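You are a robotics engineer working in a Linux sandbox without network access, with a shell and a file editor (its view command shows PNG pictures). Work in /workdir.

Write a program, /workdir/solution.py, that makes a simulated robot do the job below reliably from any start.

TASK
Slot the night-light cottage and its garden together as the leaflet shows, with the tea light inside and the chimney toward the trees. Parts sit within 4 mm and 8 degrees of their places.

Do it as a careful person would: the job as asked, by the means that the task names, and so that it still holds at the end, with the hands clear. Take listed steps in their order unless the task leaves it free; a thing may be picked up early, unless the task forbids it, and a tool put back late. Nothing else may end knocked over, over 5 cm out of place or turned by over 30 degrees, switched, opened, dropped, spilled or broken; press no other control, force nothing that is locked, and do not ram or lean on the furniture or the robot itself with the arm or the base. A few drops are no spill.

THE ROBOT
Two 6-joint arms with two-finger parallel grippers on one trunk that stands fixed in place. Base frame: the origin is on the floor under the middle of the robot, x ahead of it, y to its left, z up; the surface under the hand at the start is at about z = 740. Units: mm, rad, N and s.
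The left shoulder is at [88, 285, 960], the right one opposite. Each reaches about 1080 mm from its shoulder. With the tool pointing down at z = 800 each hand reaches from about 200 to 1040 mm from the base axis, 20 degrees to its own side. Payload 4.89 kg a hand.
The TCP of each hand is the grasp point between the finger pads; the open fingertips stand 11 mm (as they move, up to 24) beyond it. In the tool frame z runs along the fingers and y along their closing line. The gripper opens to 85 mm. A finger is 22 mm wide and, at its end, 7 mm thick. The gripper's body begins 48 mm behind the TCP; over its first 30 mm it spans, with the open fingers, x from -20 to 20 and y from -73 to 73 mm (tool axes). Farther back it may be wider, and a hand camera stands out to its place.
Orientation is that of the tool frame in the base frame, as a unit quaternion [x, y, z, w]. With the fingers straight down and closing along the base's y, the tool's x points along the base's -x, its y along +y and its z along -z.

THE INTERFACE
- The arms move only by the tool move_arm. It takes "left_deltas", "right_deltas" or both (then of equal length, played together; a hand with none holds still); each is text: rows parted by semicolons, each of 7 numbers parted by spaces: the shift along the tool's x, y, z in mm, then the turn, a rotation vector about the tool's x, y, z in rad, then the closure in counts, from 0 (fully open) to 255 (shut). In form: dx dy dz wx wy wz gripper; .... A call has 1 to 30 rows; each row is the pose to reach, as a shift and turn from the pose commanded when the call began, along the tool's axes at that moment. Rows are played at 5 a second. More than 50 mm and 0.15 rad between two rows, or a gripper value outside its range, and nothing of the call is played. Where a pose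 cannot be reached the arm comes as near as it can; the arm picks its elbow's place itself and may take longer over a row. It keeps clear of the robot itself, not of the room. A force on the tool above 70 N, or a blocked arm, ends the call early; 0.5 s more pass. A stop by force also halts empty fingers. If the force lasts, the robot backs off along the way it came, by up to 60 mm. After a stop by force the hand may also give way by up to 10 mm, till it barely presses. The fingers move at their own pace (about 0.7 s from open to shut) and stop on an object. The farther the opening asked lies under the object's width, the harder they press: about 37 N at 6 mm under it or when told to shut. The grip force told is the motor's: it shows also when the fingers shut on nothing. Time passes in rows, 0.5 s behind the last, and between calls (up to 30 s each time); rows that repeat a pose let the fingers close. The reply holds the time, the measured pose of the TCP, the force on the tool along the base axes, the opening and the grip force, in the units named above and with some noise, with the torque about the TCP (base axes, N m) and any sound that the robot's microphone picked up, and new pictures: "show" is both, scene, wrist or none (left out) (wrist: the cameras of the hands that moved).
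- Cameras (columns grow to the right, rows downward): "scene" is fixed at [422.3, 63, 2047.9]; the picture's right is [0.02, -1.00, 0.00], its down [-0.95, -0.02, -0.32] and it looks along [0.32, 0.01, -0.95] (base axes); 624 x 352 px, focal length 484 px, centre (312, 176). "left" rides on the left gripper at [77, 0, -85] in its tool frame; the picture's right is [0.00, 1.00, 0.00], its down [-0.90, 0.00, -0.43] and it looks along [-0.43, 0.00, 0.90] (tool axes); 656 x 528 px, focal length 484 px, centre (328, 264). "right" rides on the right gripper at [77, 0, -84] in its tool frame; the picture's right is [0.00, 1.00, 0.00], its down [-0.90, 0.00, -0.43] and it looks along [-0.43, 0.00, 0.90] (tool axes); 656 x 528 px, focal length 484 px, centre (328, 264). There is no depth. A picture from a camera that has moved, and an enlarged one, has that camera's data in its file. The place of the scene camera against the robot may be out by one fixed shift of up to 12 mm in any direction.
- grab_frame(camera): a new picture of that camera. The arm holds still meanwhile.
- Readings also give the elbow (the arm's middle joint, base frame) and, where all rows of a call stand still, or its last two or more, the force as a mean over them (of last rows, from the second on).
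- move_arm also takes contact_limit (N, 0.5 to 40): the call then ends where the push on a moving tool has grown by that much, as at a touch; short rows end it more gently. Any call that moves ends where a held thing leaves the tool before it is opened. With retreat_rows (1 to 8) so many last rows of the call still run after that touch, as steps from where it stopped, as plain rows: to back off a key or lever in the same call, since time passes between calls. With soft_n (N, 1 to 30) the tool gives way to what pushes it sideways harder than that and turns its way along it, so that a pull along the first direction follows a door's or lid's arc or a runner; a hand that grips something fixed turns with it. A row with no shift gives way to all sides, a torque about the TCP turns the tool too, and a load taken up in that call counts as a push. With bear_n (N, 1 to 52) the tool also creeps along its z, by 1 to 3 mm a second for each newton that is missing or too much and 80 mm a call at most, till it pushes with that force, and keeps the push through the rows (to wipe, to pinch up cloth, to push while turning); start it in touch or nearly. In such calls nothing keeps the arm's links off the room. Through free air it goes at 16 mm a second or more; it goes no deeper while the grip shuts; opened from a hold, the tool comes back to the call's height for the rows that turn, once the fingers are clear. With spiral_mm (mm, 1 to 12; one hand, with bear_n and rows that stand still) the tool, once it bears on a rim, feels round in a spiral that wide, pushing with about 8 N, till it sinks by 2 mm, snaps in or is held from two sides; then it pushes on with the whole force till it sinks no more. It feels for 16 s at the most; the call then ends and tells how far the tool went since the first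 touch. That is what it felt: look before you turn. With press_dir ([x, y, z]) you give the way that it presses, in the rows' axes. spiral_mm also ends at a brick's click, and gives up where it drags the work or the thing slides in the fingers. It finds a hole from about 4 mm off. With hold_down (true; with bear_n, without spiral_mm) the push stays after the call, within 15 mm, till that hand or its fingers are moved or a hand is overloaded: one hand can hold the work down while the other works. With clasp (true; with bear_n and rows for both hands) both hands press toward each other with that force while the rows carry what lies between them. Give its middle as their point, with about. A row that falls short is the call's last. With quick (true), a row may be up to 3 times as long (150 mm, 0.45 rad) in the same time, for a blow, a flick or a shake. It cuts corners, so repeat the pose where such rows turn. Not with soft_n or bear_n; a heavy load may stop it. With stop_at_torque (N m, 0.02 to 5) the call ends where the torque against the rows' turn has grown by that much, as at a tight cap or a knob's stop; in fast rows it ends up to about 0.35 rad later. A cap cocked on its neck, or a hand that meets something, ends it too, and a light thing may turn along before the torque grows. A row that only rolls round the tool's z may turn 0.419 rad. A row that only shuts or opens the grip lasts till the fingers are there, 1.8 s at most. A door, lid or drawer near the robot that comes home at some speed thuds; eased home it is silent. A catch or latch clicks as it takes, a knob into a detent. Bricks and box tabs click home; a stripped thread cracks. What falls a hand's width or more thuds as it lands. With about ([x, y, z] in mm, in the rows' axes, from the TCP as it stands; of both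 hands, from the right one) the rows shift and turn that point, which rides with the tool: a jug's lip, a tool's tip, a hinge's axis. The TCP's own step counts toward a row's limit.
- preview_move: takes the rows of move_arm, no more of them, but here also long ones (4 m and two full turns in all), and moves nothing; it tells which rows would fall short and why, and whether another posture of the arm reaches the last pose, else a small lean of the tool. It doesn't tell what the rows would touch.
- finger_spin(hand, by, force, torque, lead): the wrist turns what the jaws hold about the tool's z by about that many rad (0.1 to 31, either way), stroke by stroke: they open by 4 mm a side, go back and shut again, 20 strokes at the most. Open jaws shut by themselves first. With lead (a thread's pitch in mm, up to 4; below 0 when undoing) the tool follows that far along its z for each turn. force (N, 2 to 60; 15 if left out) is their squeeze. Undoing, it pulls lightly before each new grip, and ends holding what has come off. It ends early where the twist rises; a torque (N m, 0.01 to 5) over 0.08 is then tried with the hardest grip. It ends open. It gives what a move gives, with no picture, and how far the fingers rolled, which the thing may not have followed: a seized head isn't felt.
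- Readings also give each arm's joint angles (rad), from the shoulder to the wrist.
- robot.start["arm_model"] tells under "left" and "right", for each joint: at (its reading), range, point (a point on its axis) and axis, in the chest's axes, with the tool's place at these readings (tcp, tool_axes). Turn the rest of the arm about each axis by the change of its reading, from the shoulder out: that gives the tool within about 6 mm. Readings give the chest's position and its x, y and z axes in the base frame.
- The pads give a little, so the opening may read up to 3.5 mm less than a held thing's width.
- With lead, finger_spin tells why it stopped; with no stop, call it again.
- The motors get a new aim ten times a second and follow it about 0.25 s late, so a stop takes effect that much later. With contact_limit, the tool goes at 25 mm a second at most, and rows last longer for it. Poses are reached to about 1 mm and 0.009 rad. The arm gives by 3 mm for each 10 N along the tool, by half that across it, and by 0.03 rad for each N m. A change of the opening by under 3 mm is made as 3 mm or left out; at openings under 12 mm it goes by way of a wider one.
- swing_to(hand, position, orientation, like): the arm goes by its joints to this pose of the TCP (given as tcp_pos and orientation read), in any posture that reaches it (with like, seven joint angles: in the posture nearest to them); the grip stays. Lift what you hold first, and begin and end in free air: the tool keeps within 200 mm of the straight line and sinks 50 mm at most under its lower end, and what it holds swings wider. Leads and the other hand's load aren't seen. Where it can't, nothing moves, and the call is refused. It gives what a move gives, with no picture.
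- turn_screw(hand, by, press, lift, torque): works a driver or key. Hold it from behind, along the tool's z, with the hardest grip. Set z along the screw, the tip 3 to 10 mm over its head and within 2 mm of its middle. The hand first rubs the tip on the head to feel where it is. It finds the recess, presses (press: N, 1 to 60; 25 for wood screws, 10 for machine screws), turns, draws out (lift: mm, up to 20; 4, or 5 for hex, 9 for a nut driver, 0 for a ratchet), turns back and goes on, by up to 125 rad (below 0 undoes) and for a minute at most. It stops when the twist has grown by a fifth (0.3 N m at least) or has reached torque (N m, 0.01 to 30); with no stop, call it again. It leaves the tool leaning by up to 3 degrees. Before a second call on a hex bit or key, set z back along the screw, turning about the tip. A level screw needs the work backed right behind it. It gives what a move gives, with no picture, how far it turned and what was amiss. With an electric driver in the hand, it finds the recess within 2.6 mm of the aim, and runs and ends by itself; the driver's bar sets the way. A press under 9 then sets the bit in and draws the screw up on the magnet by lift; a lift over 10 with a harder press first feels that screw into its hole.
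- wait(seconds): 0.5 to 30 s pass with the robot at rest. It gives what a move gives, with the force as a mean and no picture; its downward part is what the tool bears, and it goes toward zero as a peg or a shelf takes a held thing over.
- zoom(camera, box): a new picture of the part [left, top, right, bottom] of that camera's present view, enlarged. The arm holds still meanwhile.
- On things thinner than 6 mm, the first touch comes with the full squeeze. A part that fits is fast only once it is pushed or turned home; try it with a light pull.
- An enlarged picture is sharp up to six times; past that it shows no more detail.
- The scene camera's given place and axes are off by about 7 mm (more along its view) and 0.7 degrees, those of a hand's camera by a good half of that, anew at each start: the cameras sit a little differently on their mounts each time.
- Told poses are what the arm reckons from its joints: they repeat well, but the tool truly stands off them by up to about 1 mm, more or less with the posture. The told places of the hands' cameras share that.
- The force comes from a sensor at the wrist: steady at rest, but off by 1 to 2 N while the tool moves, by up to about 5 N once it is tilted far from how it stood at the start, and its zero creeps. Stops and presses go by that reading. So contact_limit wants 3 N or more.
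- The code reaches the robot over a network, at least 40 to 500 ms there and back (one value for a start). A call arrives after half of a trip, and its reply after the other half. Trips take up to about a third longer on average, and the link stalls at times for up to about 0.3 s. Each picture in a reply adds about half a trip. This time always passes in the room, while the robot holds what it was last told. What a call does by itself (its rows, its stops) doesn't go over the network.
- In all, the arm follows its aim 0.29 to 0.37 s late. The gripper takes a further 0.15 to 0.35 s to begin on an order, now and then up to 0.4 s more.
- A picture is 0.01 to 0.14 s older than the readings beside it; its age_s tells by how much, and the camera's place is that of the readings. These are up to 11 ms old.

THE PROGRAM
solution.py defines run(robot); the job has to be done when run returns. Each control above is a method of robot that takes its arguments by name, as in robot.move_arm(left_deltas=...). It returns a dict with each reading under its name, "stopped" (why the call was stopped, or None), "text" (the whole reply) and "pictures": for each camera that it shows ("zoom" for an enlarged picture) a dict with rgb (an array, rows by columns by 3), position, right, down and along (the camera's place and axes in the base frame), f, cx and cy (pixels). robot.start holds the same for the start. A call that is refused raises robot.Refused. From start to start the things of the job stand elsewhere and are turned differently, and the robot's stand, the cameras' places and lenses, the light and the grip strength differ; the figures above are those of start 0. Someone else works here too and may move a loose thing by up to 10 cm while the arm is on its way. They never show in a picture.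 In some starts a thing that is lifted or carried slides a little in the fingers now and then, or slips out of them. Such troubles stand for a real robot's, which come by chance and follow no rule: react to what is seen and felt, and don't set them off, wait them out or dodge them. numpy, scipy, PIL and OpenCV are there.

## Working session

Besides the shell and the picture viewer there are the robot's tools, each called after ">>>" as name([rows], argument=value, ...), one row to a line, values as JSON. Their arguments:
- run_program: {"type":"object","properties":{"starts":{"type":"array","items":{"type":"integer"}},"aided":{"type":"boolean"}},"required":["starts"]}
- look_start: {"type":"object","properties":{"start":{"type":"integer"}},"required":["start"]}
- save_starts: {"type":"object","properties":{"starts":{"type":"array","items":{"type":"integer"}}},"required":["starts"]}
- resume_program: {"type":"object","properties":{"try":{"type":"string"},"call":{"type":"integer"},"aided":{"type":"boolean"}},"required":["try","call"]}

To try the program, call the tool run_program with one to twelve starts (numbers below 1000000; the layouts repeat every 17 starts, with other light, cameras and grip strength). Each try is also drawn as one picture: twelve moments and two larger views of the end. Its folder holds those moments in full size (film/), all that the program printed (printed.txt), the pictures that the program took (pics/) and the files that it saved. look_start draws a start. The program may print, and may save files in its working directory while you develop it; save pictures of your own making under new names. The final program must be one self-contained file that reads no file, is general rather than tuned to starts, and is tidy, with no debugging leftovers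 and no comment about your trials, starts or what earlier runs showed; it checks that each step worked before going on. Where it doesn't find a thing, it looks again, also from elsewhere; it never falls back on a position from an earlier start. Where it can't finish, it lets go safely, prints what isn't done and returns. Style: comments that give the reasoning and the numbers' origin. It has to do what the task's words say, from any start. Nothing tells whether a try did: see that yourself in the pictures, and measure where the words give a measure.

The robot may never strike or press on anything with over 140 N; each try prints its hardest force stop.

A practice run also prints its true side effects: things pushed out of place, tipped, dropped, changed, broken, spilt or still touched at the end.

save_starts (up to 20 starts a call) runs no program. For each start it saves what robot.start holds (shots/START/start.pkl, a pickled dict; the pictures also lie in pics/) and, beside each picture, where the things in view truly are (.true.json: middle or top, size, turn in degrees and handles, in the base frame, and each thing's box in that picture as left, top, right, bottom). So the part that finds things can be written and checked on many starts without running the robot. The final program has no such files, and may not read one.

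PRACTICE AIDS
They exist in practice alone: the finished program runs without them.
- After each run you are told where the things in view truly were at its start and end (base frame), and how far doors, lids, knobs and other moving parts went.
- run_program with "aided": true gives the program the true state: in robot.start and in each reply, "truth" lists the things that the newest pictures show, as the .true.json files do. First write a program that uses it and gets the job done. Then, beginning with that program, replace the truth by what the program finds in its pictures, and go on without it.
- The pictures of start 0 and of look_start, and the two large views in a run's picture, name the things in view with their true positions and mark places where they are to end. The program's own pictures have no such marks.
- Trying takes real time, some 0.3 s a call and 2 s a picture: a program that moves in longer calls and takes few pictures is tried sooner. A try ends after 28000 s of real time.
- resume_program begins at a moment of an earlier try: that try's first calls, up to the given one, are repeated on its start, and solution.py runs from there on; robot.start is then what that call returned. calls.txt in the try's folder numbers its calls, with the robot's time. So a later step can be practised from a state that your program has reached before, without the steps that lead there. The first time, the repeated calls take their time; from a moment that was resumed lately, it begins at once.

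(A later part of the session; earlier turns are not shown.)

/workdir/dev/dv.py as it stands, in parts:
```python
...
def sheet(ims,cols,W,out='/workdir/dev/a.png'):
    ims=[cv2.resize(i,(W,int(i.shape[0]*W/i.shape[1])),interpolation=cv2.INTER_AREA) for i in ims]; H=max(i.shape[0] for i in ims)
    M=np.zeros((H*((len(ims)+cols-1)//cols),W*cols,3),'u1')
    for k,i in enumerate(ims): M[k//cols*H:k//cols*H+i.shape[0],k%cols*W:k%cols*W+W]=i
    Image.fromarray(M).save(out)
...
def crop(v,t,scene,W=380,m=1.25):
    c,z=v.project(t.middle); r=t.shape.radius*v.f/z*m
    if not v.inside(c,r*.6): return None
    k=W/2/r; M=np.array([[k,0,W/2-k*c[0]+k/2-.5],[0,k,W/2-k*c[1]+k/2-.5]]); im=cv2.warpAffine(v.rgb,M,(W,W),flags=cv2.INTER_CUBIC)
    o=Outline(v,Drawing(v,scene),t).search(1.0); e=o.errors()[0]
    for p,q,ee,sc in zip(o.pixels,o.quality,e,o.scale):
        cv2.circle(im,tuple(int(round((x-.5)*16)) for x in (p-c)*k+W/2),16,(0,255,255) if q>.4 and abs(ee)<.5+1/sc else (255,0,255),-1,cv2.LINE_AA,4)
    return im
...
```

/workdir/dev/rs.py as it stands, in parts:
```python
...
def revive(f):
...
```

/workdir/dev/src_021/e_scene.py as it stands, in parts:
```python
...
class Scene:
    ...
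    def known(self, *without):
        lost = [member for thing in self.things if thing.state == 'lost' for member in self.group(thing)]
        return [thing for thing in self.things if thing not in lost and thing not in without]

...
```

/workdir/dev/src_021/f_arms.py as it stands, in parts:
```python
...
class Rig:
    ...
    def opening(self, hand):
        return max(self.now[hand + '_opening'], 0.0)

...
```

```bash
cd /workdir && cat dev/src/j_job.py && cat dev/rs.py dev/dv.py dev/x_log.py
```

```text
# ---------------------------------------------------------------- the job

class Job(Hands):
    """Fills the places one by one, as the leaflet shows."""

    def __init__(self, robot):
        super().__init__(robot)
        self.places, self.filled = leaflet_steps(), {}
        self.balks = collections.Counter()       # for each part, the failed attempts at it since it was last picked up

    def supports(self, place):
        return [need for need in place.needs if need in self.filled and need.kind != 'tea light']

    def target(self, place):
        """Where the place is now: on the base, and as the parts that take it lean in their slots."""
        nominal = self.scene.base.T @ place.T
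        offsets = [untwist(inv(nominal) @ self.filled[need].T @ inv(need.T) @ place.T) for need in self.supports(place)]
        return nominal @ twist(np.mean(offsets or [np.zeros(6)], axis=0))

    def seat(self, part, place):
        """Counts the part as in its place if it is well inside the 4 mm and 8 degrees that are asked for."""
        nominal = self.scene.base.T @ place.T
        T = min((part.T @ same for same in alike(part.kind)), key=lambda T: gap(T, nominal)[1])
        if part.kind == 'toadstool' and angle(T[:3, 2], Z) < 15:
            # Its tilt hardly shows; but with the cap (27 mm up) in its place, the stalk can only be in the hole.
            T = pose(apply(T, 27 * Z), nominal[:3, :3]) @ shift(z=-27)
        degrees = angle(T[:3, 2], nominal[:3, 2]) if part.kind in ROUND else gap(T, nominal)[1]
        if norm(apply(T, part.shape.middle) - apply(nominal, part.shape.middle)) > 3.2 or degrees > 6.5:
            return False
        part.T, part.state, part.on, self.filled[place] = T, 'slotted', self.scene.base, part
        return True

    def spare_parts(self, kind):
        """The parts not yet fitted: first any that has gone astray, unless it keeps balking, then the nearest."""
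        parts = [thing for thing in self.scene.things if thing.kind == kind and thing not in self.filled.values()]
        return sorted(parts, key=lambda part: (self.balks[part] // 8, part.state != 'lost', part.state == 'slotted', part.middle[0]))

    def bring_base(self, urgent=()):
        """Draws the base to where the hand on each part's side reaches that part's place. Urgent places outweigh the rest."""
        places = [place for place in self.places if place not in self.filled and place.kind not in ROUND] + 8 * list(urgent)
        goals = [(HANDS[int(self.spare_parts(place.kind)[0].middle[1] < 0)],
                  apply(self.target(place), SHAPES[place.kind].high * Z) + APPROACH * Z) for place in places]
        return self.draw_near(self.scene.base, goals)

    def bring_rack(self, part):
        rack = part.on
        return rack is not None and rack.kind in RACKS and self.draw_near(rack, [
            (HANDS[int(rack.middle[1] < 0)], apply(rider.T, rider.shape.high * Z) + APPROACH * Z)
            for rider in self.scene.known() if rider.on is rack])

    def stopovers(self, planner, place):
        """The upright poses on the table from which a block can be taken with a grip that fits it in, the easiest first."""
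        if planner.part.kind in TOPS:    # a plate may fall over there
            return []
        puts, rated = planner.ranked(planner.puts(self.target(place), place.depth), most=12), []
        for T in self.table_poses(planner.part, np.eye(3)):
            costs = [put + take[0] for put, hand, grip, _ in puts for take in planner.ranked(planner.takes([hand], T, [grip]))]
            rated += [(min(costs), T)] if costs else []
        return [T for _, T in sorted(rated, key=lambda entry: entry[0])]

    def passing(self, planner, takes, place):
        """The plan for handing a part over from one of the takes, or None."""
        plan = planner.handovers(takes, planner.ranked(planner.puts(self.target(place), place.depth), most=80))
        return plan if plan[0] < np.inf else None

    def free_up(self, part):
        """Gets a part that can't be gripped into the clear: slides it out under a light press, or takes its neighbour away."""
        tree, (good, others) = cKDTree(part.cloud), self.ways_out(part) if part.state != 'slotted' else ([], [])
        gaps = {other: tree.query(other.cloud)[0].min() for other in self.scene.known(part, *self.filled.values())
                if other.kind not in FIXTURES}
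        remedies = [functools.partial(self.drag, part, good, 10)]
        remedies += [functools.partial(self.set_aside, other) for other in sorted(gaps, key=gaps.get) if gaps[other] < 30]
        remedies += [functools.partial(self.drag, part, others, 10)]
        if self.balks[part] > 4:         # the likeliest remedy has had its chance
            self.rng.shuffle(remedies)
        return any(remedy() for remedy in remedies)

    def clear_base(self, *but):
        """Takes stray parts off the base, before more are fitted round them. One that won't come off is left for later."""
        for thing in self.scene.known(*but, *self.filled.values()):
            while thing.on is self.scene.base and self.balks[thing] < 5:
                self.balks[thing] += 1
                if not self.set_aside(thing):
                    self.free_up(thing)

    def fetch(self, place):
        """Picks up a part for the place, if can be with the grip that fits it in."""
        part = self.spare_parts(place.kind)[0]
        self.clear_base(part)
        self.balks[part] += 1
        balks = self.balks[part]
        for drags_left in (2, 1, 0):
            views, planner = self.review(part), self.planner(part)
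            if self.seat(part, place):
                return
            takes, puts = planner.takes(), planner.puts(self.target(place), place.depth)
            plan, urgent = planner.ranked(takes, puts, most=balks ** 2), [] if planner.ranked(puts) else [place]
            if plan and plan[0][0] < 130 or not (drags_left and balks < 4 and (self.bring_rack(part) or self.bring_base(urgent))):
                break
        # Otherwise it needs a new grip on the way: a block is stood on the table for that, a plate handed over.
        if not plan:
            plan = planner.ranked(takes, planner.stands(self.stopovers(planner, place)), most=balks ** 2)
        if not plan:
            takes = planner.ranked(takes, most=80)
            passing = self.passing(planner, takes, place)
            plan = [passing[1]] if passing else takes[:balks ** 2]
        # A part is only pushed about after a second look, or after several grips have failed.
        if balks > 1 and (not plan or balks % 4 == 0) and self.free_up(part):
            return
        if not plan:
            raise Trouble('the %s could not be gripped where it was' % part.kind)
        self.take(part, plan[-1], views)         # each new attempt takes a grip from farther down the list
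        self.balks[part] = 0

    def can_put(self, hand, place):
        """Whether the hand can fit its load in as it holds it; if so, the load's frame is turned to match the place's."""
        (part, grip), target = self.loads[hand], self.target(place)
        planner = self.planner(part)
        plan = planner.ranked(planner.puts(target, place.depth, [hand], [grip]))
        if plan:
            same = inv(target) @ plan[0][3]
            part.T, self.loads[hand] = part.T @ inv(same), (part, Grip(same @ grip.G, grip.width))
        return bool(plan)

    def grip_anew(self, hand, place):
        part, grip = self.loads[hand]
        planner = self.planner(part)
        stopovers = self.stopovers(planner, place)
        passing = not planner.ranked(planner.stands(stopovers, [hand], [grip])) and self.passing(planner, [(0, hand, grip)], place)
        if passing:
            self.hand_over(hand, passing)
        else:
            self.set_down(hand, wishes=stopovers)

    def over(self, hand, place, height):
        """The tool's pose that holds the load so high over its place."""
        return self.target(place) @ shift(z=height) @ self.loads[hand][1].G

    def bring(self, hand, place):
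        """Carries the load over its place, and has the other hand watch it there from the side."""
        (part, grip), scene, other = self.loads[hand], self.scene, OTHER[hand]
        hover, seat = self.over(hand, place, place.depth + HOVER), self.over(hand, place, 0)
        points = np.vstack([apply(T @ inv(grip.G), part.shape.cloud) for T in (hover, seat)])
        # It stays over all that stands on the base until the base has been seen again.
        top = max(thing.cloud[:, 2].max() for thing in scene.group(scene.base))
        self.travel(hand, hover, stay_at=seat[2, 3] - points[:, 2].min() + top + 10)
        middle = points.mean(0)
        hiding = np.vstack([thing.cloud for thing in scene.group(scene.base)] + [self.hand_cloud(hand, hover)])
        own = (hover @ CAMERA)[:3, 3] - middle
        self.aim([other], middle, lambda away: exposure(points, hiding, away) * min(angle(away, own) / 60, 1),
                 [self.tool(hand), hover, seat, seat @ shift(z=-APPROACH)])
        views, start = [self.view(hand), self.view(other)], scene.base.T
        scene.refresh(views)
        if not scene.confirm(scene.base, views):
            self.hunt(scene.base)
        if max(gap(start, scene.base.T)) > 6:
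            raise Trouble('the base has been moved')
        self.gauge(hand, views)
        self.travel(hand, self.over(hand, place, place.depth + HOVER))

    def both_views(self, hand, part):
        return [self.view(hand), self.view(OTHER[hand], part.middle - 10 * Z, part.shape.radius + 40)]

    def line_up(self, hand, place):
        """Measures the hovering load against its place, and corrects until little is left."""
        against = [self.scene.base] + [self.filled[need] for need in self.supports(place)]
        for _ in range(3):
            self.gauge(hand, self.both_views(hand, self.loads[hand][0]), against)
            T = self.over(hand, place, place.depth + HOVER)
            if max(gap(self.tool(hand), T)) < 2.5:
                return
            pads, rest = self.planner(self.loads[hand][0]).room.gripper(self.over(hand, place, 0), self.loads[hand][1].width)
            if min(pads, rest) < -0.5 or self.arms[hand].spare(T) < -2:
                raise Trouble('it can not be fitted in as it is held')
            self.steer(hand, T)

    def lower(self, hand, place):
        """Lowers the load into its place, by feel where it catches. True if it went home."""
        part = self.loads[hand][0]

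        def offset():
            return apply(inv(self.target(place)), part.T[:3, 3])
        for clear in (7, 4, 2):
            self.steer(hand, self.over(hand, place, place.depth + clear))
        self.follow(hand, [self.over(hand, place, -3)], pace=4, contact_limit=TOUCH)
        if offset()[2] > 2:
            # The slots leave 0.2 mm a side, less than the arm's steps, so a part often lands on the rim.
            down = list(-self.target(place)[:3, 2] @ self.aims[hand][:3, :3])
            self.play(hand, [self.aims[hand]] * 5, bear_n=10, press_dir=down, spiral_mm=4)
            # Sliding back in the fingers feels just like sinking in, so the cameras have the last word.
            with contextlib.suppress(Trouble):
                self.gauge(hand, self.both_views(hand, part), [self.scene.base])
        return offset()[2] < 2 and norm(offset()[:2]) < 3.5

    def fit_in(self, hand, place):
        part = self.loads[hand][0]
        self.bring(hand, place)
        for _ in range(3):
            self.line_up(hand, place)
            if self.lower(hand, place):
                break
            self.follow(hand, [moved(self.aims[hand], (self.over(hand, place, place.depth + HOVER) - self.aims[hand])[2, 3] * Z)], pace=6)
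        else:
            raise Trouble('it does not go in')
        self.release(hand, 'slotted')
        part.on = self.scene.base
        if not (self.scene.confirm(part, self.both_views(hand, part)) and self.seat(part, place)):
            part.state = 'leaning'
            raise Trouble('it is not seen to sit in its place')

    def fill(self, place):
        """Works at one place, from whatever state a mishap has left, until it is filled or twelve attempts have failed."""
        mishaps = with_this_grip = 0
        for _ in range(40):
            if place in self.filled or mishaps == 12:
                return
            try:
                hand = next(iter(self.loads), None)
                if hand is None:
                    with_this_grip = 0
                    self.fetch(place)
                elif self.loads[hand][0].kind != place.kind or with_this_grip % 4 == 3:
                    self.set_down(hand)
                elif self.can_put(hand, place):
                    self.fit_in(hand, place)
                else:
                    self.grip_anew(hand, place)
            except Trouble as trouble:
                mishaps, with_this_grip = mishaps + 1, with_this_grip + 1
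                print('%s: %s' % (place.name, trouble))

    def inspect(self):
        """Looks at the work from four sides. A place whose part is plainly not in it counts as empty again."""
        scene, group = self.scene, self.scene.group(self.scene.base)
        views = self.look(np.vstack([thing.cloud for thing in group]), 4, 170, group)
        scene.refresh(views)
        for place, part in list(self.filled.items()):
            share, length = fit(views, scene.known(), [part, scene.base], [scene.freedom(part)], (4, 2, 1))[0]
            if length > 4 * part.shape.radius and (share < 0.4 or not self.seat(part, place)):
                print('%s: it no longer sits in its place' % place.name)
                del self.filled[place]
                part.state = 'leaning'

    def work(self):
        self.get_bearings()
        self.front = np.vstack(self.scene.clouds(self.scene.leaflet))[:, 0].min()
        with contextlib.suppress(Trouble):
            self.bring_base()            # while it is bare, there is room to press on it
        for _ in range(3):
            for place in self.places:
                if all(need in self.filled for need in place.needs):
                    self.fill(place)
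            self.put_down_loads()
            with contextlib.suppress(Trouble):
                self.put_back_boards()
            self.inspect()
            if len(self.filled) == len(self.places):
                break

    def put_down_loads(self):
        for hand in list(self.loads):
            with contextlib.suppress(Trouble):
                self.set_down(hand)
            if hand in self.loads:       # with no way to a free spot, it is lowered on to what is under it
                with contextlib.suppress(Trouble):
                    low = self.loads[hand][0].cloud[:, 2].min()
                    self.follow(hand, [moved(self.aims[hand], (TABLE - 2 - low) * Z)], pace=5, contact_limit=3.5)
                    self.release(hand, 'leaning')


def run(robot):
    job = Job(robot)
    try:
        job.work()
    except (Trouble, robot.Refused) as trouble:
        print('Stopped: %s' % trouble)
    with contextlib.suppress(Trouble, robot.Refused):
        job.put_down_loads()
        for hand in HANDS:
            job.park(hand)
    undone = [place.name for place in job.places if place not in job.filled]
    print('Not done: ' + ', '.join(undone) if undone else 'Done: all parts were seen in their places.')
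from dv import *
class Fake:
    def __init__(s): s.start=load('/workdir/shots/0/start.pkl')
def revive(f):
    st,V,ti=load(f); j=Job(Fake()); S=j.scene.things
    for t,(k,T,s,on) in zip(S,st['things']): t.T,t.state,t.on=T,s,None if on is None else S[on]
    j.fixes,j.casts,j.slack,j.counts,j.aims,j.now,j.front=st['fixes'],st['casts'],.7,st['counts'],st['aims'],st['now'],st['front']
    j.loads={h:(S[i],Grip(G,w)) for h,(i,G,w) in st['loads'].items()}; j.filled={j.places[p]:S[t] for p,t in st['filled'].items()}
    vs=[]
    for d in V:
        v=View(dict(rgb=d['rgb'],position=d['told'][:3,3],right=d['told'][:3,0],down=d['told'][:3,1],along=d['told'][:3,2],f=d['f'],cx=d['centre'][0],cy=d['centre'][1]),cast=d['cast'],slack=d['slack'])
        v.T,v.hand,v.tool=d['T'],d['hand'],d['tool']; v.hands=[Thing('hand',T,gripper_shape(*k)) for T,k in d['hands']]; vs.append(v)
    return j,vs,None if ti is None else S[ti]
def pic(run,name,j):
    d=json.load(open('%s/pics/%s.json'%(run,name))); d['rgb']=np.array(Image.open('%s/pics/%s.png'%(run,name)).convert('RGB')); return d
def planview(j,part,R=190,k=1.6):
    """oblique-free drawing from above, centred on the part; robot is below"""
    c=part.middle; H=3000
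    v=View(dict(rgb=np.zeros((int(2*R*k),int(2*R*k),3),'u1'),position=np.r_[c[:2],TABLE+H],right=-Y,down=-X,along=-Z,f=H*k,cx=R*k,cy=R*k))
    D=Drawing(v,j.scene.known()); im=np.clip(np.exp(D.tones@inv(TO_TONE))-10,0,255).astype('u1')[D.code]
    e=(cv2.morphologyEx(D.code.astype('f4'),cv2.MORPH_GRADIENT,np.ones((2,2)))>0); im[e]=im[e]//2
    h=cv2.convexHull(v.project(part.cloud)[0].astype('i4')); cv2.polylines(im,[h],True,(0,0,255),1)
    cv2.putText(im,'%s %s'%(part.kind,c.round()),(4,16),0,.55,(255,255,255),1); return im
def stray(j,kind): return [t for t in j.scene.things if t.kind==kind and t.state not in('slotted',)][0]
import sys,glob,pickle,json,time,numpy as np
from PIL import Image
np.set_printoptions(precision=2,suppress=True,linewidth=200)
for f in sorted(glob.glob('/workdir/dev/src/*.py')): exec(compile(open(f).read(),f,'exec'),globals())
def load(f): return pickle.load(open(f,'rb'))
def toolT(rd,h): return pose(rd[h+'_tcp_pos'],Rotation.from_quat(rd[h+'_orientation']).as_matrix())
def overlay(view,scene,targets=None,k=1,box=None):
    d=Drawing(view,scene); im=cv2.resize(view.rgb,None,fx=k,fy=k,interpolation=cv2.INTER_CUBIC)
    for t in (targets or d.things):
        if t not in d.things: continue
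        o=Outline(view,d,t).search(1.0); e=o.errors()[0]
        for p,q,ee,sc in zip(o.pixels,o.quality,e,o.scale):
            cv2.circle(im,tuple(int(round((v*k-.5)*16)) for v in p),14,(0,255,255) if q>.4 and abs(ee)<.5+1/sc else (255,0,255),-1,cv2.LINE_AA,4)
    if box is not None: im=im[int(box[1]*k):int(box[3]*k),int(box[0]*k):int(box[2]*k)]
    return im
def sheet(ims,cols,W,out='/workdir/dev/a.png'):
    ims=[cv2.resize(i,(W,int(i.shape[0]*W/i.shape[1])),interpolation=cv2.INTER_AREA) for i in ims]; H=max(i.shape[0] for i in ims)
    M=np.zeros((H*((len(ims)+cols-1)//cols),W*cols,3),'u1')
    for k,i in enumerate(ims): M[k//cols*H:k//cols*H+i.shape[0],k%cols*W:k%cols*W+W]=i
    Image.fromarray(M).save(out)
_a=np.radians(25.5); NM=np.array([[0,1,0],[-np.cos(_a),0,-np.sin(_a)],[-np.sin(_a),0,np.cos(_a)]]).T
def _nocolour():
    globals()['colour_costs']=lambda l:np.zeros(l.shape[:-1]+(len(MATERIALS),),'f4')
def mkview(f,h,fix=np.eye(4)):
    p,rd,_=load(f); v=View(p,fix); v.tool=pose(rd[h+'_tcp_pos'],v.told[:3,:3]@NM.T)
    v.hands=[Thing('hand',v.tool,gripper_shape(round(rd[h+'_opening'],1),True))]; return v
D6=np.array([1,1,1,57.3,57.3,57.3])
def views_of(out):
    vs=[]
    for tag,h,p,rd in out:
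        v=View(p); v.tag=tag; v.hand=h; v.tool=pose(rd[h+'_tcp_pos'],v.told[:3,:3]@CAMERA[:3,:3].T)
        v.hands=[Thing('hand',v.tool,gripper_shape(round(max(0,rd[h+'_opening']),1),True)),Thing('hand',toolT(rd,OTHER[h]),gripper_shape(round(max(0,rd[OTHER[h]+'_opening']),1),False))]
        vs.append(v)
    return vs
DATA=['../runs/012_start3']+sorted(glob.glob('../runs/013_start*'))
KIND={'cottage garden base':'base','battery tea light':'tea light','cottage door wall':'door wall','cottage window wall':'window wall','pink cottage gable':'gable','red cottage roof':'roof','grey chimney':'chimney','green tree stem':'green stem','green tree crown':'green crown','teal tree stem':'teal stem','teal tree crown':'teal crown','white picket fence':'fence','red toadstool':'toadstool'}
def from_truth(truth):
    ts=[]
    for t in truth:
        k=KIND[t['name']]; T=pose(t['centre'])@turn(Z,t['yaw'])@pose(-SHAPES[k].middle); th=Thing(k,T); th.tilt=t['tilt']; ts.append(th)
    return ts
def show(v,scene,k=1): return overlay(v,scene,None,k)
def dataset(d,cal='cal1.pkl'):
    out,truth,sc=load(d+'/data.pkl'); vs=views_of(out); things=from_truth(truth); fixes,things[0].T=load('/workdir/dev/'+cal)[d]
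    for v in vs: v.T=v.told@fixes[v.hand]
    for r,k in (('wall rack','door wall'),('tree rack','green stem')):
        t=[t for t in things if t.kind==k][0]; _,x,y=[e for e in RACKS[r] if e[0]==k][0]
        T=t.T@shift(-x,-y,0); T[2,3]=740; things.append(Thing(r,T))
    for t in things:
        if any(t.kind==e[0] for r in RACKS.values() for e in r): t.T[2,3]=744.5
    return vs,things
def crop(v,t,scene,W=380,m=1.25):
    c,z=v.project(t.middle); r=t.shape.radius*v.f/z*m
    if not v.inside(c,r*.6): return None
    k=W/2/r; M=np.array([[k,0,W/2-k*c[0]+k/2-.5],[0,k,W/2-k*c[1]+k/2-.5]]); im=cv2.warpAffine(v.rgb,M,(W,W),flags=cv2.INTER_CUBIC)
    o=Outline(v,Drawing(v,scene),t).search(1.0); e=o.errors()[0]
    for p,q,ee,sc in zip(o.pixels,o.quality,e,o.scale):
        cv2.circle(im,tuple(int(round((x-.5)*16)) for x in (p-c)*k+W/2),16,(0,255,255) if q>.4 and abs(ee)<.5+1/sc else (255,0,255),-1,cv2.LINE_AA,4)
    return im
def nocolour(): pass
def cast_of(vs,base):
    r=[]
    for v in vs:
        D=Drawing(v,[base]); m=D.materials[D.code]==MATERIAL['lawn']; r.append((v.logs[m]@TO_TONE)[::7])
    return np.median(np.vstack(r),0)-TONES['lawn'][1]
def found(d):
    vs,_=dataset(d); known=[Thing(k,T) for k,T in load('found_%s.pkl'%d[-2:])]
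    for h in HANDS:
        c=cast_of([v for v in vs if v.hand==h and v.tag=='cal'],known[0])
        for v in vs:
            if v.hand==h: v.cast=c
    return vs,known


# ---- dev logging
import pickle as _pk, time as _tm, traceback as _tb
np.set_printoptions(precision=1, suppress=True, linewidth=200)
_J = {}; _N = [0]; _F = []
def _log(*a):
    j = _J.get('job')
    with open('log.txt', 'a') as f: print('%4d #%d' % (j.now['time_s'] if j else 0, _N[0]), *a, file=f)
def _d6(T): return untwist(T) * [1, 1, 1, 57.3, 57.3, 57.3]
def _state(j):
    S = j.scene.things
    return dict(things=[(t.kind, t.T, t.state, S.index(t.on) if t.on else None) for t in S], fixes=j.fixes, casts=j.casts, front=j.front,
                loads={h: (S.index(p), g.G, g.width) for h, (p, g) in j.loads.items()}, filled={j.places.index(p): S.index(t) for p, t in j.filled.items()},
                aims=dict(j.aims), counts=dict(j.counts), slid={S.index(b): v for b, v in j.slid.items()}, now={k: v for k, v in j.now.items() if k not in ('pictures', 'truth')}, call=_N[0])
def _dump(tag, views=(), thing=None):
    j = _J['job']; name = '%s_%04d.pkl' % (tag, _N[0])
    if views and len([f for f in _J.setdefault('dumps', [])]) > 40: return
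    if views: _J['dumps'].append(name)
    V = [dict(rgb=v.rgb, told=v.told, T=v.T, f=v.f, centre=v.centre, cast=v.cast, slack=v.slack, hand=v.hand, tool=v.tool, hands=[(h.T, h.shape.key) for h in v.hands]) for v in views]
    _pk.dump((_state(j), V, j.scene.things.index(thing) if thing else None), open(name, 'wb'))
_gs = gripper_shape
def gripper_shape(o, own):
    s = _gs(o, own); s.key = (o, own); return s
_fit = fit
def fit(*a, **k):
    r = _fit(*a, **k); _F[:] = r; return r
def _sc(): return ' '.join('%.2f/%d' % x for x in _F[:4])
def _wrap(cls, name, after=None, before=None):
    old = getattr(cls, name)
    def new(self, *a, **k):
        pre = before(self, *a) if before else None
        try: r = old(self, *a, **k)
        except Trouble as t:
            if not getattr(t, 'seen', 0):
                t.seen = 1; _log('TROUBLE in', name, t, _sc(), '|', str(_J['job'].now.get('stopped'))[:150], [round(_J['job'].opening(h), 1) for h in HANDS])
                _dump('trouble', a[1] if name == 'gauge' else ())
            raise
        if after: after(self, r, pre, *a, **k)
        return r
    setattr(cls, name, new)
_wrap(Job, 'get_bearings', lambda j, r, p: (_log('bearings', [_d6(j.fixes[h]) for h in HANDS], [(t.kind[:6], t.state[0], *map(int, t.middle[:2])) for t in j.scene.things if t.state != 'slotted']), _dump('world')))
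_wrap(Job, 'fill', None, lambda j, p: p not in j.filled and (_log('=====', p.name), _dump('step')))
_wrap(Job, 'calibrate', lambda j, r, p, h, v: _log('cal', h, r, _sc()))
_wrap(Job, 'take', None, lambda j, part, pl, v: _log('take', part.kind, part.state, part.middle, 'tilt %d' % angle(part.T[:3, 2], Z), pl[1], 'cost %d' % pl[0], 'tool tilt %d' % angle((pl[3] @ pl[2].G)[:3, 2], -Z), 'w', pl[2].width))
_wrap(Job, 'close_on', lambda j, r, p, h, part, g: _log(' closed', round(j.opening(h), 1), 'off', _d6(inv(j.tool(h)) @ p)[:3], j.now[h + '_wrist_force']), lambda j, h, part, g: part.T @ g.G)
def _ga(j, r, G, h, views, against=()):
    _log(' gauge', _sc(), 'slid', _d6(inv(G) @ j.loads[h][1].G))
    if _F[0][0] < .7: _dump('weak', views, j.loads[h][0])
_wrap(Job, 'gauge', _ga, lambda j, h, *a: j.loads[h][1].G)
def _pl(j, r, p, h, poses, **o):
    if j.loads.get(h) and ('contact_limit' in o or 'bear_n' in o) and _J.get('place'):
        _log('  spiral' if 'spiral_mm' in o else '  touch', _d6(inv(j.target(_J['place'])) @ j.loads[h][0].T), j.now[h + '_wrist_force'], str(r)[30:75], 'depth', _J['place'].depth)
    elif not j.loads and j.counts[h] == 255 and ('bear_n' in o or 'contact_limit' in o): _log('  press' if 'bear_n' in o else '  tap', 'off', (j.tool(h) - poses[-1])[:3, 3], 'lean %d' % angle(j.tool(h)[:3, 2], -Z), j.now[h + '_wrist_force'], str(r)[:60])
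    elif r and 'contact_limit' not in o: _log('  STOP', h, r[:150])
_wrap(Mover, 'play', _pl)
def _lo(j, h, p): _J['place'] = p
_wrap(Job, 'lower', lambda j, r, *a: _J.pop('place'), _lo)
_wrap(Job, 'seat', lambda j, r, p, part, pl: norm(part.middle - apply(j.scene.base.T @ pl.T, part.shape.middle)) < 15 and _log(' seat', pl.name, r, _d6(min((inv(j.scene.base.T @ pl.T) @ part.T @ s for s in alike(part.kind)), key=lambda T: -np.trace(T))), _sc()[:9]))
_wrap(Scene, 'confirm', lambda s, r, p, t, v: r or (_log(' NOT confirmed', t.kind, _sc()), _dump('confirm', v, t)))
def _fi(s, r, p, t, v, *a):
    if 'world' in _J and (not r or norm(p - t.middle) > 3): _log(' find', t.kind, r, t.state, t.middle - p, 'tilt %d' % angle(t.T[:3, 2], Z)); _dump('find', v, t)
_wrap(Scene, 'find', _fi, lambda s, t, *a: t.middle)
_wrap(Scene, 'refresh', lambda s, r, p, v: [_log(' moved', t.kind, _d6(inv(p[t]) @ t.T)) for t in s.things if t.state != 'slotted' and gap(p[t], t.T)[0] > 2], lambda s, v: s.poses())
for _n in ('hunt', 'set_down', 'hand_over', 'drag', 'set_aside', 'inspect', 'free_up'):
    _wrap(Job, _n, None, lambda j, *a, n=_n: _log(n.upper(), *[getattr(x, 'kind', x) for x in a if isinstance(x, (Thing, str, np.ndarray))]))
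_wrap(Job, 'drag', lambda j, r, p, t, sh, f: _log(' dragged', t.kind, r, 'wanted', sh[0] if sh else None, 'went', t.middle - p, t.state), lambda j, t, *a: t.middle)
for _n in ('travel', 'aim', 'fetch', 'fit_in', 'review'): _wrap(Job, _n)
_init = Job.__init__
def _new_init(j, robot):
    class R:
        def __getattr__(s, n):
            a = getattr(robot, n)
            if n not in ('move_arm', 'zoom', 'grab_frame'): return a
            def f(**k):
                _N[0] += 1; return a(**k)
            return f
    _init(j, R()); _J['job'] = j
Job.__init__ = _new_init
_gb = Job.get_bearings
def _new_gb(j):
    if '_RESUME' not in globals(): _gb(j)
    else:
        st = _pk.loads(_RESUME); S = j.scene.things
        for t, (k, T, s, on) in zip(S, st['things']): t.T, t.state, t.on = T, s, None if on is None else S[on]
        j.fixes, j.casts, j.slack, j.counts, j.aims = st['fixes'], st['casts'], .7, st['counts'], st['aims']
        j.loads = {h: (S[i], Grip(G, w)) for h, (i, G, w) in st['loads'].items()}; j.filled = {j.places[p]: S[t] for p, t in st['filled'].items()}
        j.slid.update({S[b]: v for b, v in st['slid'].items()}); _N[0] = st['call']
    _J['world'] = 1
Job.get_bearings = _new_gb
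_run = run
def run(robot):
    t0 = _tm.time()
    try: _run(robot)
    except Exception: _log(_tb.format_exc()); _dump('crash'); raise
    finally: _log('END wall %d cpu %d' % (_tm.time() - t0, _tm.process_time())); _dump('end')
```

```bash
cd /workdir && ls runs/022_start115 runs/022_start116 | head -60; sed -n 1,60p runs/022_start115/printed.txt | cut -c1-200
```

```text
runs/022_start115:
calls.txt
confirm_0252.pkl
end_0596.pkl
film
film.png
find_0103.pkl
find_0259.pkl
log.txt
pics
printed.txt
solution.py
step_0034.pkl
step_0158.pkl
step_0185.pkl
step_0211.pkl
step_0237.pkl
step_0285.pkl
step_0313.pkl
step_0341.pkl
step_0367.pkl
step_0393.pkl
step_0419.pkl
step_0445.pkl
step_0474.pkl
step_0502.pkl
step_0528.pkl
step_0554.pkl
trouble_0082.pkl
trouble_0085.pkl
trouble_0089.pkl
trouble_0093.pkl
trouble_0094.pkl
weak_0052.pkl
weak_0055.pkl
weak_0072.pkl
weak_0075.pkl
weak_0144.pkl
weak_0150.pkl
world_0034.pkl

runs/022_start116:
calls.txt
end_0619.pkl
film
film.png
find_0048.pkl
find_0055.pkl
find_0228.pkl
find_0534.pkl
find_0578.pkl
log.txt
pics
printed.txt
solution.py
step_0048.pkl
step_0102.pkl
step_0128.pkl
step_0154.pkl
step_0180.pkl
tea light: the tea light could not be made out in the fingers
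tea light: the tea light could not be made out in the fingers
tea light: the tea light could not be made out in the fingers
tea light: the tea light slipped out of the fingers
Done: all parts were seen in their places.
```

```bash
cd /workdir/dev && cat > t20.py <<'EOF'
from rs import *
ims=[]
for f in ['../runs/022_start115/trouble_0082.pkl','../runs/022_start115/trouble_0089.pkl','../runs/022_start116/trouble_0553.pkl']:
    j,vs,_=revive(f)
    h=list(j.loads)[0]; part=j.loads[h][0]
    print(f,h,part.kind,part.middle,len(vs),j.opening(h))
    for v in vs[:2]:
        im=crop(v,part,j.scene.known(),420,2.0)
        ims.append(im if im is not None else v.rgb)
sheet(ims,2,480)
EOF
python3 t20.py; grep -n "" ../runs/022_start115/log.txt | sed -n 3,45p | cut -c1-170
```

```text
../runs/022_start115/trouble_0082.pkl left tea light [783.85 130.95 768.65] 2 36.8
../runs/022_start115/trouble_0089.pkl left tea light [779.31 127.17 785.06] 2 36.8
../runs/022_start116/trouble_0553.pkl right fence [738.54 -64.71 787.04] 2 4.7
3:  83 #34 bearings [array([ 2. ,  5.7, -1. ,  0.4,  0.2,  0.1]), array([-0.2, -0.6,  4.7,  0.2, -0.1,  0. ])] [('base', 'r', 760, 77), ('leafle', 'r', 1149, 131), ('wall
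4:  83 #34 ===== tea light
5: 128 #39 take tea light resting [ 792.1 -106.4  757. ] tilt 180 right cost 22 tool tilt 45 w 38
6: 151 #46  closed 36.5 off [ 0.2 -0.2 -0.4] [-1.5, -1.4, -0.8]
7: 152 #47 HAND_OVER right
8: 169 #52  gauge 0.27/333 slid [ 1.5 -0.7 -2.3 -1.3  0.2  0.4]
9: 173 #55  gauge 0.26/334 slid [-0.4  1.5 -1.4  1.8 -0.6 -0.6]
10: 183 #59  closed 37.1 off [0.3 0.6 0.2] [-1.8, 1.1, 1.0]
11: 208 #69  gauge 0.74/317 slid [-0.3 -0.7 -3.  -0.8  1.8  0.6]
12: 211 #72  gauge 0.29/275 0.92/2413 slid [-1.6 -0.2  2.4 -0.2  1.5  1.2]
13: 215 #75  gauge 0.32/270 0.93/2364 slid [ 0.1  0.  -0.2 -0.1 -0.2 -0.1]
14: 222 #79   touch [ 1.5  3.9  4.6  0.5 -0.3 -0.5] [4.7, -0.3, 25.9]  depth 6.0
15: 239 #80   spiral [-3.4  5.2  1.7 -0.  -0.2 -1. ] [0.6, -1.8, 7.7]  depth 6.0
16: 239 #82 TROUBLE in gauge the tea light could not be made out in the fingers 0.22/244 0.91/1698 | None [36.8, 85.1]
17: 243 #85 TROUBLE in gauge the tea light could not be made out in the fingers 0.21/256 0.91/2080 | None [36.8, 85.1]
18: 248 #89 TROUBLE in gauge the tea light could not be made out in the fingers 0.21/256 | None [36.8, 85.1]
19: 253 #93 TROUBLE in gauge the tea light could not be made out in the fingers 0.20/245 | None [36.8, 85.1]
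20: 253 #93 SET_DOWN left
21: 257 #94 TROUBLE in play the tea light slipped out of the fingers 0.20/245 | stopped in row 6 (left hand): the held thing left the tool; the commanded pose is now the 
22: 257 #94 HUNT tea light
23: 284 #103  find tea light True resting [-14.4  -4.4 -58.5] tilt 90
24: 312 #111  seat tea light False [ -4.  -12.5  18.9 -82.   38.1  -5.4] 0.70/363
25: 312 #111 take tea light resting [782.3 122.8 768.8] tilt 90 right cost 13 tool tilt 6 w 38
26: 337 #118  closed 37.1 off [ 0.4 -0.5 -0.2] [-1.5, -0.7, 0.4]
27: 339 #119 HAND_OVER right
28: 355 #124  gauge 0.73/325 slid [-2.  -0.3  1.5  1.  -0.7  0.6]
29: 357 #127  gauge 0.73/332 slid [ 1.4 -0.3 -0.3  0.2 -1.7 -1.9]
30: 365 #131  closed 37.1 off [0.3 0.1 0.3] [-0.8, 0.2, 1.0]
31: 389 #141  gauge 0.84/306 slid [-0.4  0.1 -2.5  1.1  3.5 -0.3]
32: 393 #144  gauge 0.29/270 0.92/2439 slid [-0.9 -0.9  2.5  0.6 -2.   2. ]
33: 397 #147  gauge 0.74/289 0.92/2344 slid [-0.1 -0.3 -0.2 -1.7  1.   3. ]
34: 400 #150  gauge 0.32/252 0.91/2377 slid [ 0.3  0.3 -0.3  0.4  0.2  0.9]
35: 407 #154   touch [ 0.1  0.4  0.4 -0.1 -0.1  0.1] [-0.6, 0.1, 1.1] the force on the tool changed by as much as w depth 6.0
36: 411 #158  seat tea light True [ 0.9  0.4  0.4  0.8 -1.1  0.1] 0.93/2748
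37: 411 #158 ===== door wall
38: 427 #163  moved tree rack [-3.1 -0.4  0.   0.  -0.  -0.1]
39: 427 #163 take door wall slotted [861.5 331.4 777.8] tilt 0 left cost 7 tool tilt 0 w 5.0
40: 443 #169  closed 4.8 off [-0.3  0.3  0.4] [-0.5, -0.1, 0.0]
41: 457 #174  gauge 0.94/1060 slid [-1.   0.4 -0.4 -0.1  0.1 -0. ]
42: 460 #177  gauge 0.89/1028 0.97/3769 slid [ 0.3  0.3  0.1  0.   0.  -0. ]
43: 466 #181   touch [ 0.4  0.1 -0.   0.1 -0.2 -0. ] [-0.7, 0.3, 0.4] the force on the tool changed by as much as w depth 10.5
44: 470 #185  seat door wall True [ 0.   0.1 -0.  -0.  -0.   0. ] 0.96/3829
45: 470 #185 ===== window wall
```

View /workdir/dev/a.png

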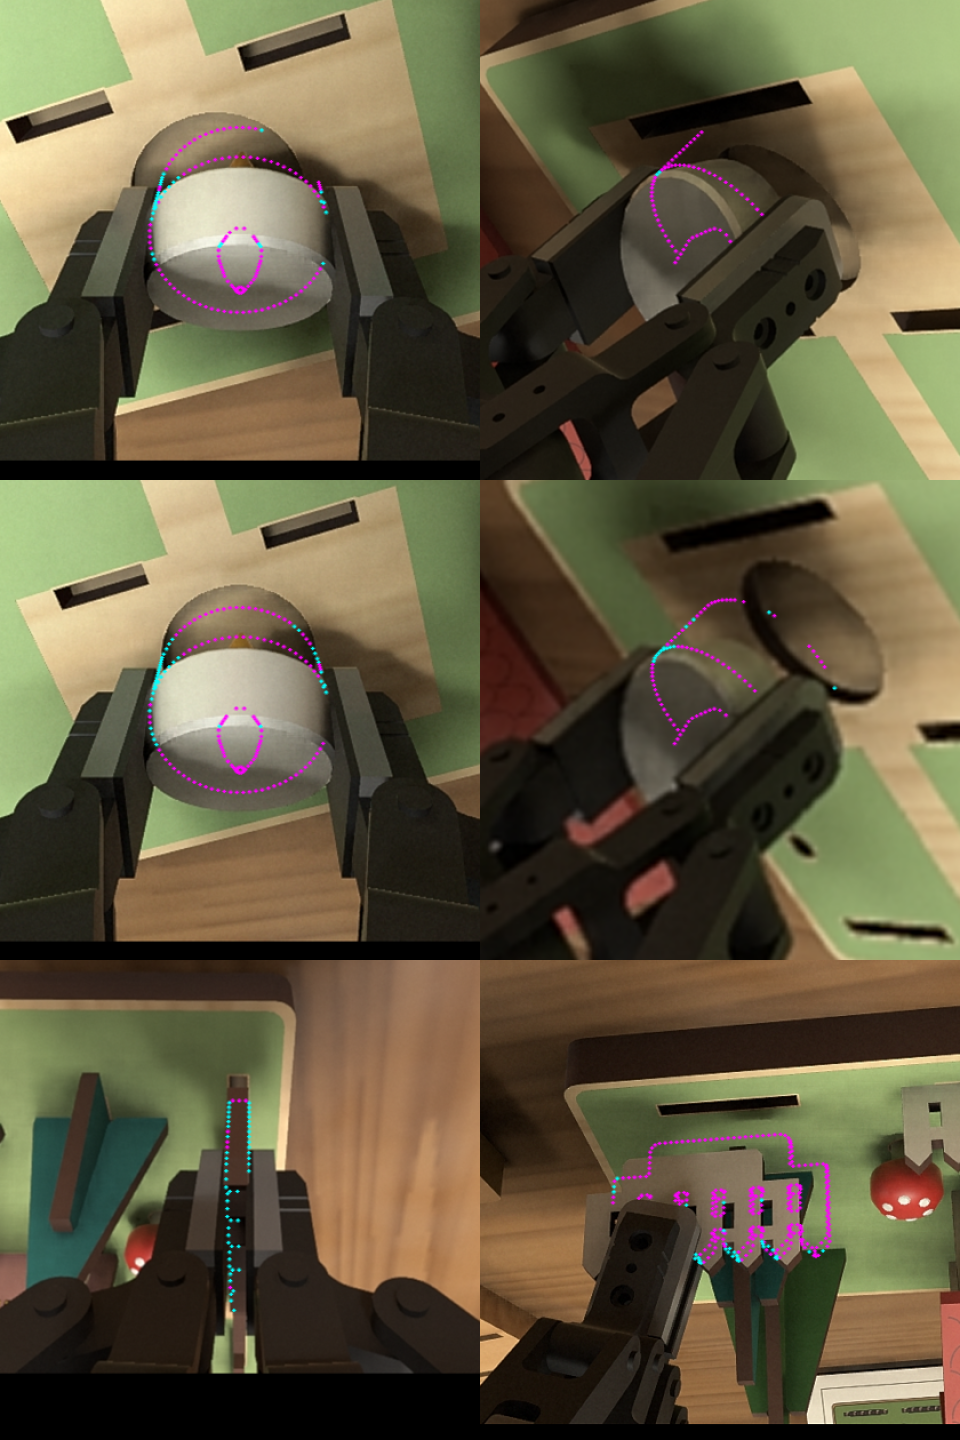

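```bash
cd /workdir/dev && cat > t20.py <<'EOF'
from rs import *
ims=[]
for f in ['../runs/022_start115/weak_0052.pkl','../runs/022_start115/weak_0072.pkl','../runs/022_start115/weak_0075.pkl','../runs/022_start115/weak_0150.pkl']:
    j,vs,_=revive(f)
    h=list(j.loads)[0]; part=j.loads[h][0]
    print(f,h,part.kind,part.middle,len(vs),j.opening(h))
    for v in vs[:2]:
        im=crop(v,part,j.scene.known(),420,2.0)
        ims.append(im if im is not None else v.rgb)
sheet(ims,4,380)
EOF
python3 t20.py; grep -n "SURE" src/*.py | head; sed -n '/^def fit/,/^$/p' src/c_vision.py
```

```text
../runs/022_start115/weak_0052.pkl right tea light [749.38   1.53 927.75] 2 36.5
../runs/022_start115/weak_0072.pkl left tea light [777.81 126.3  786.94] 2 37.1
../runs/022_start115/weak_0075.pkl left tea light [779.71 126.67 785.27] 2 37.1
../runs/022_start115/weak_0150.pkl left tea light [779.07 126.68 784.97] 2 36.8
src/e_scene.py:5:SURE = 0.55          # the pictures bear out 0.7 to 0.95 of a thing's edges where it is, and under 0.4 elsewhere
src/e_scene.py:63:        if share < SURE or length < 20:
src/e_scene.py:65:        return share >= SURE and length >= 20
src/e_scene.py:134:        if best[1] < SURE:
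src/e_scene.py:152:            if share < SURE or length < 3 * lead.shape.radius or gap(before[lead], lead.T)[0] < 2:
src/i_hands.py:78:        scene.restore(best[2] if best[1] >= SURE else before)
src/i_hands.py:79:        if best[1] < SURE:
def fit(views, scene, targets, freedoms, reaches=(4, 2, 0.8)):
    """Moves the freedoms until the targets' edges lie on the pictures' edges.
```

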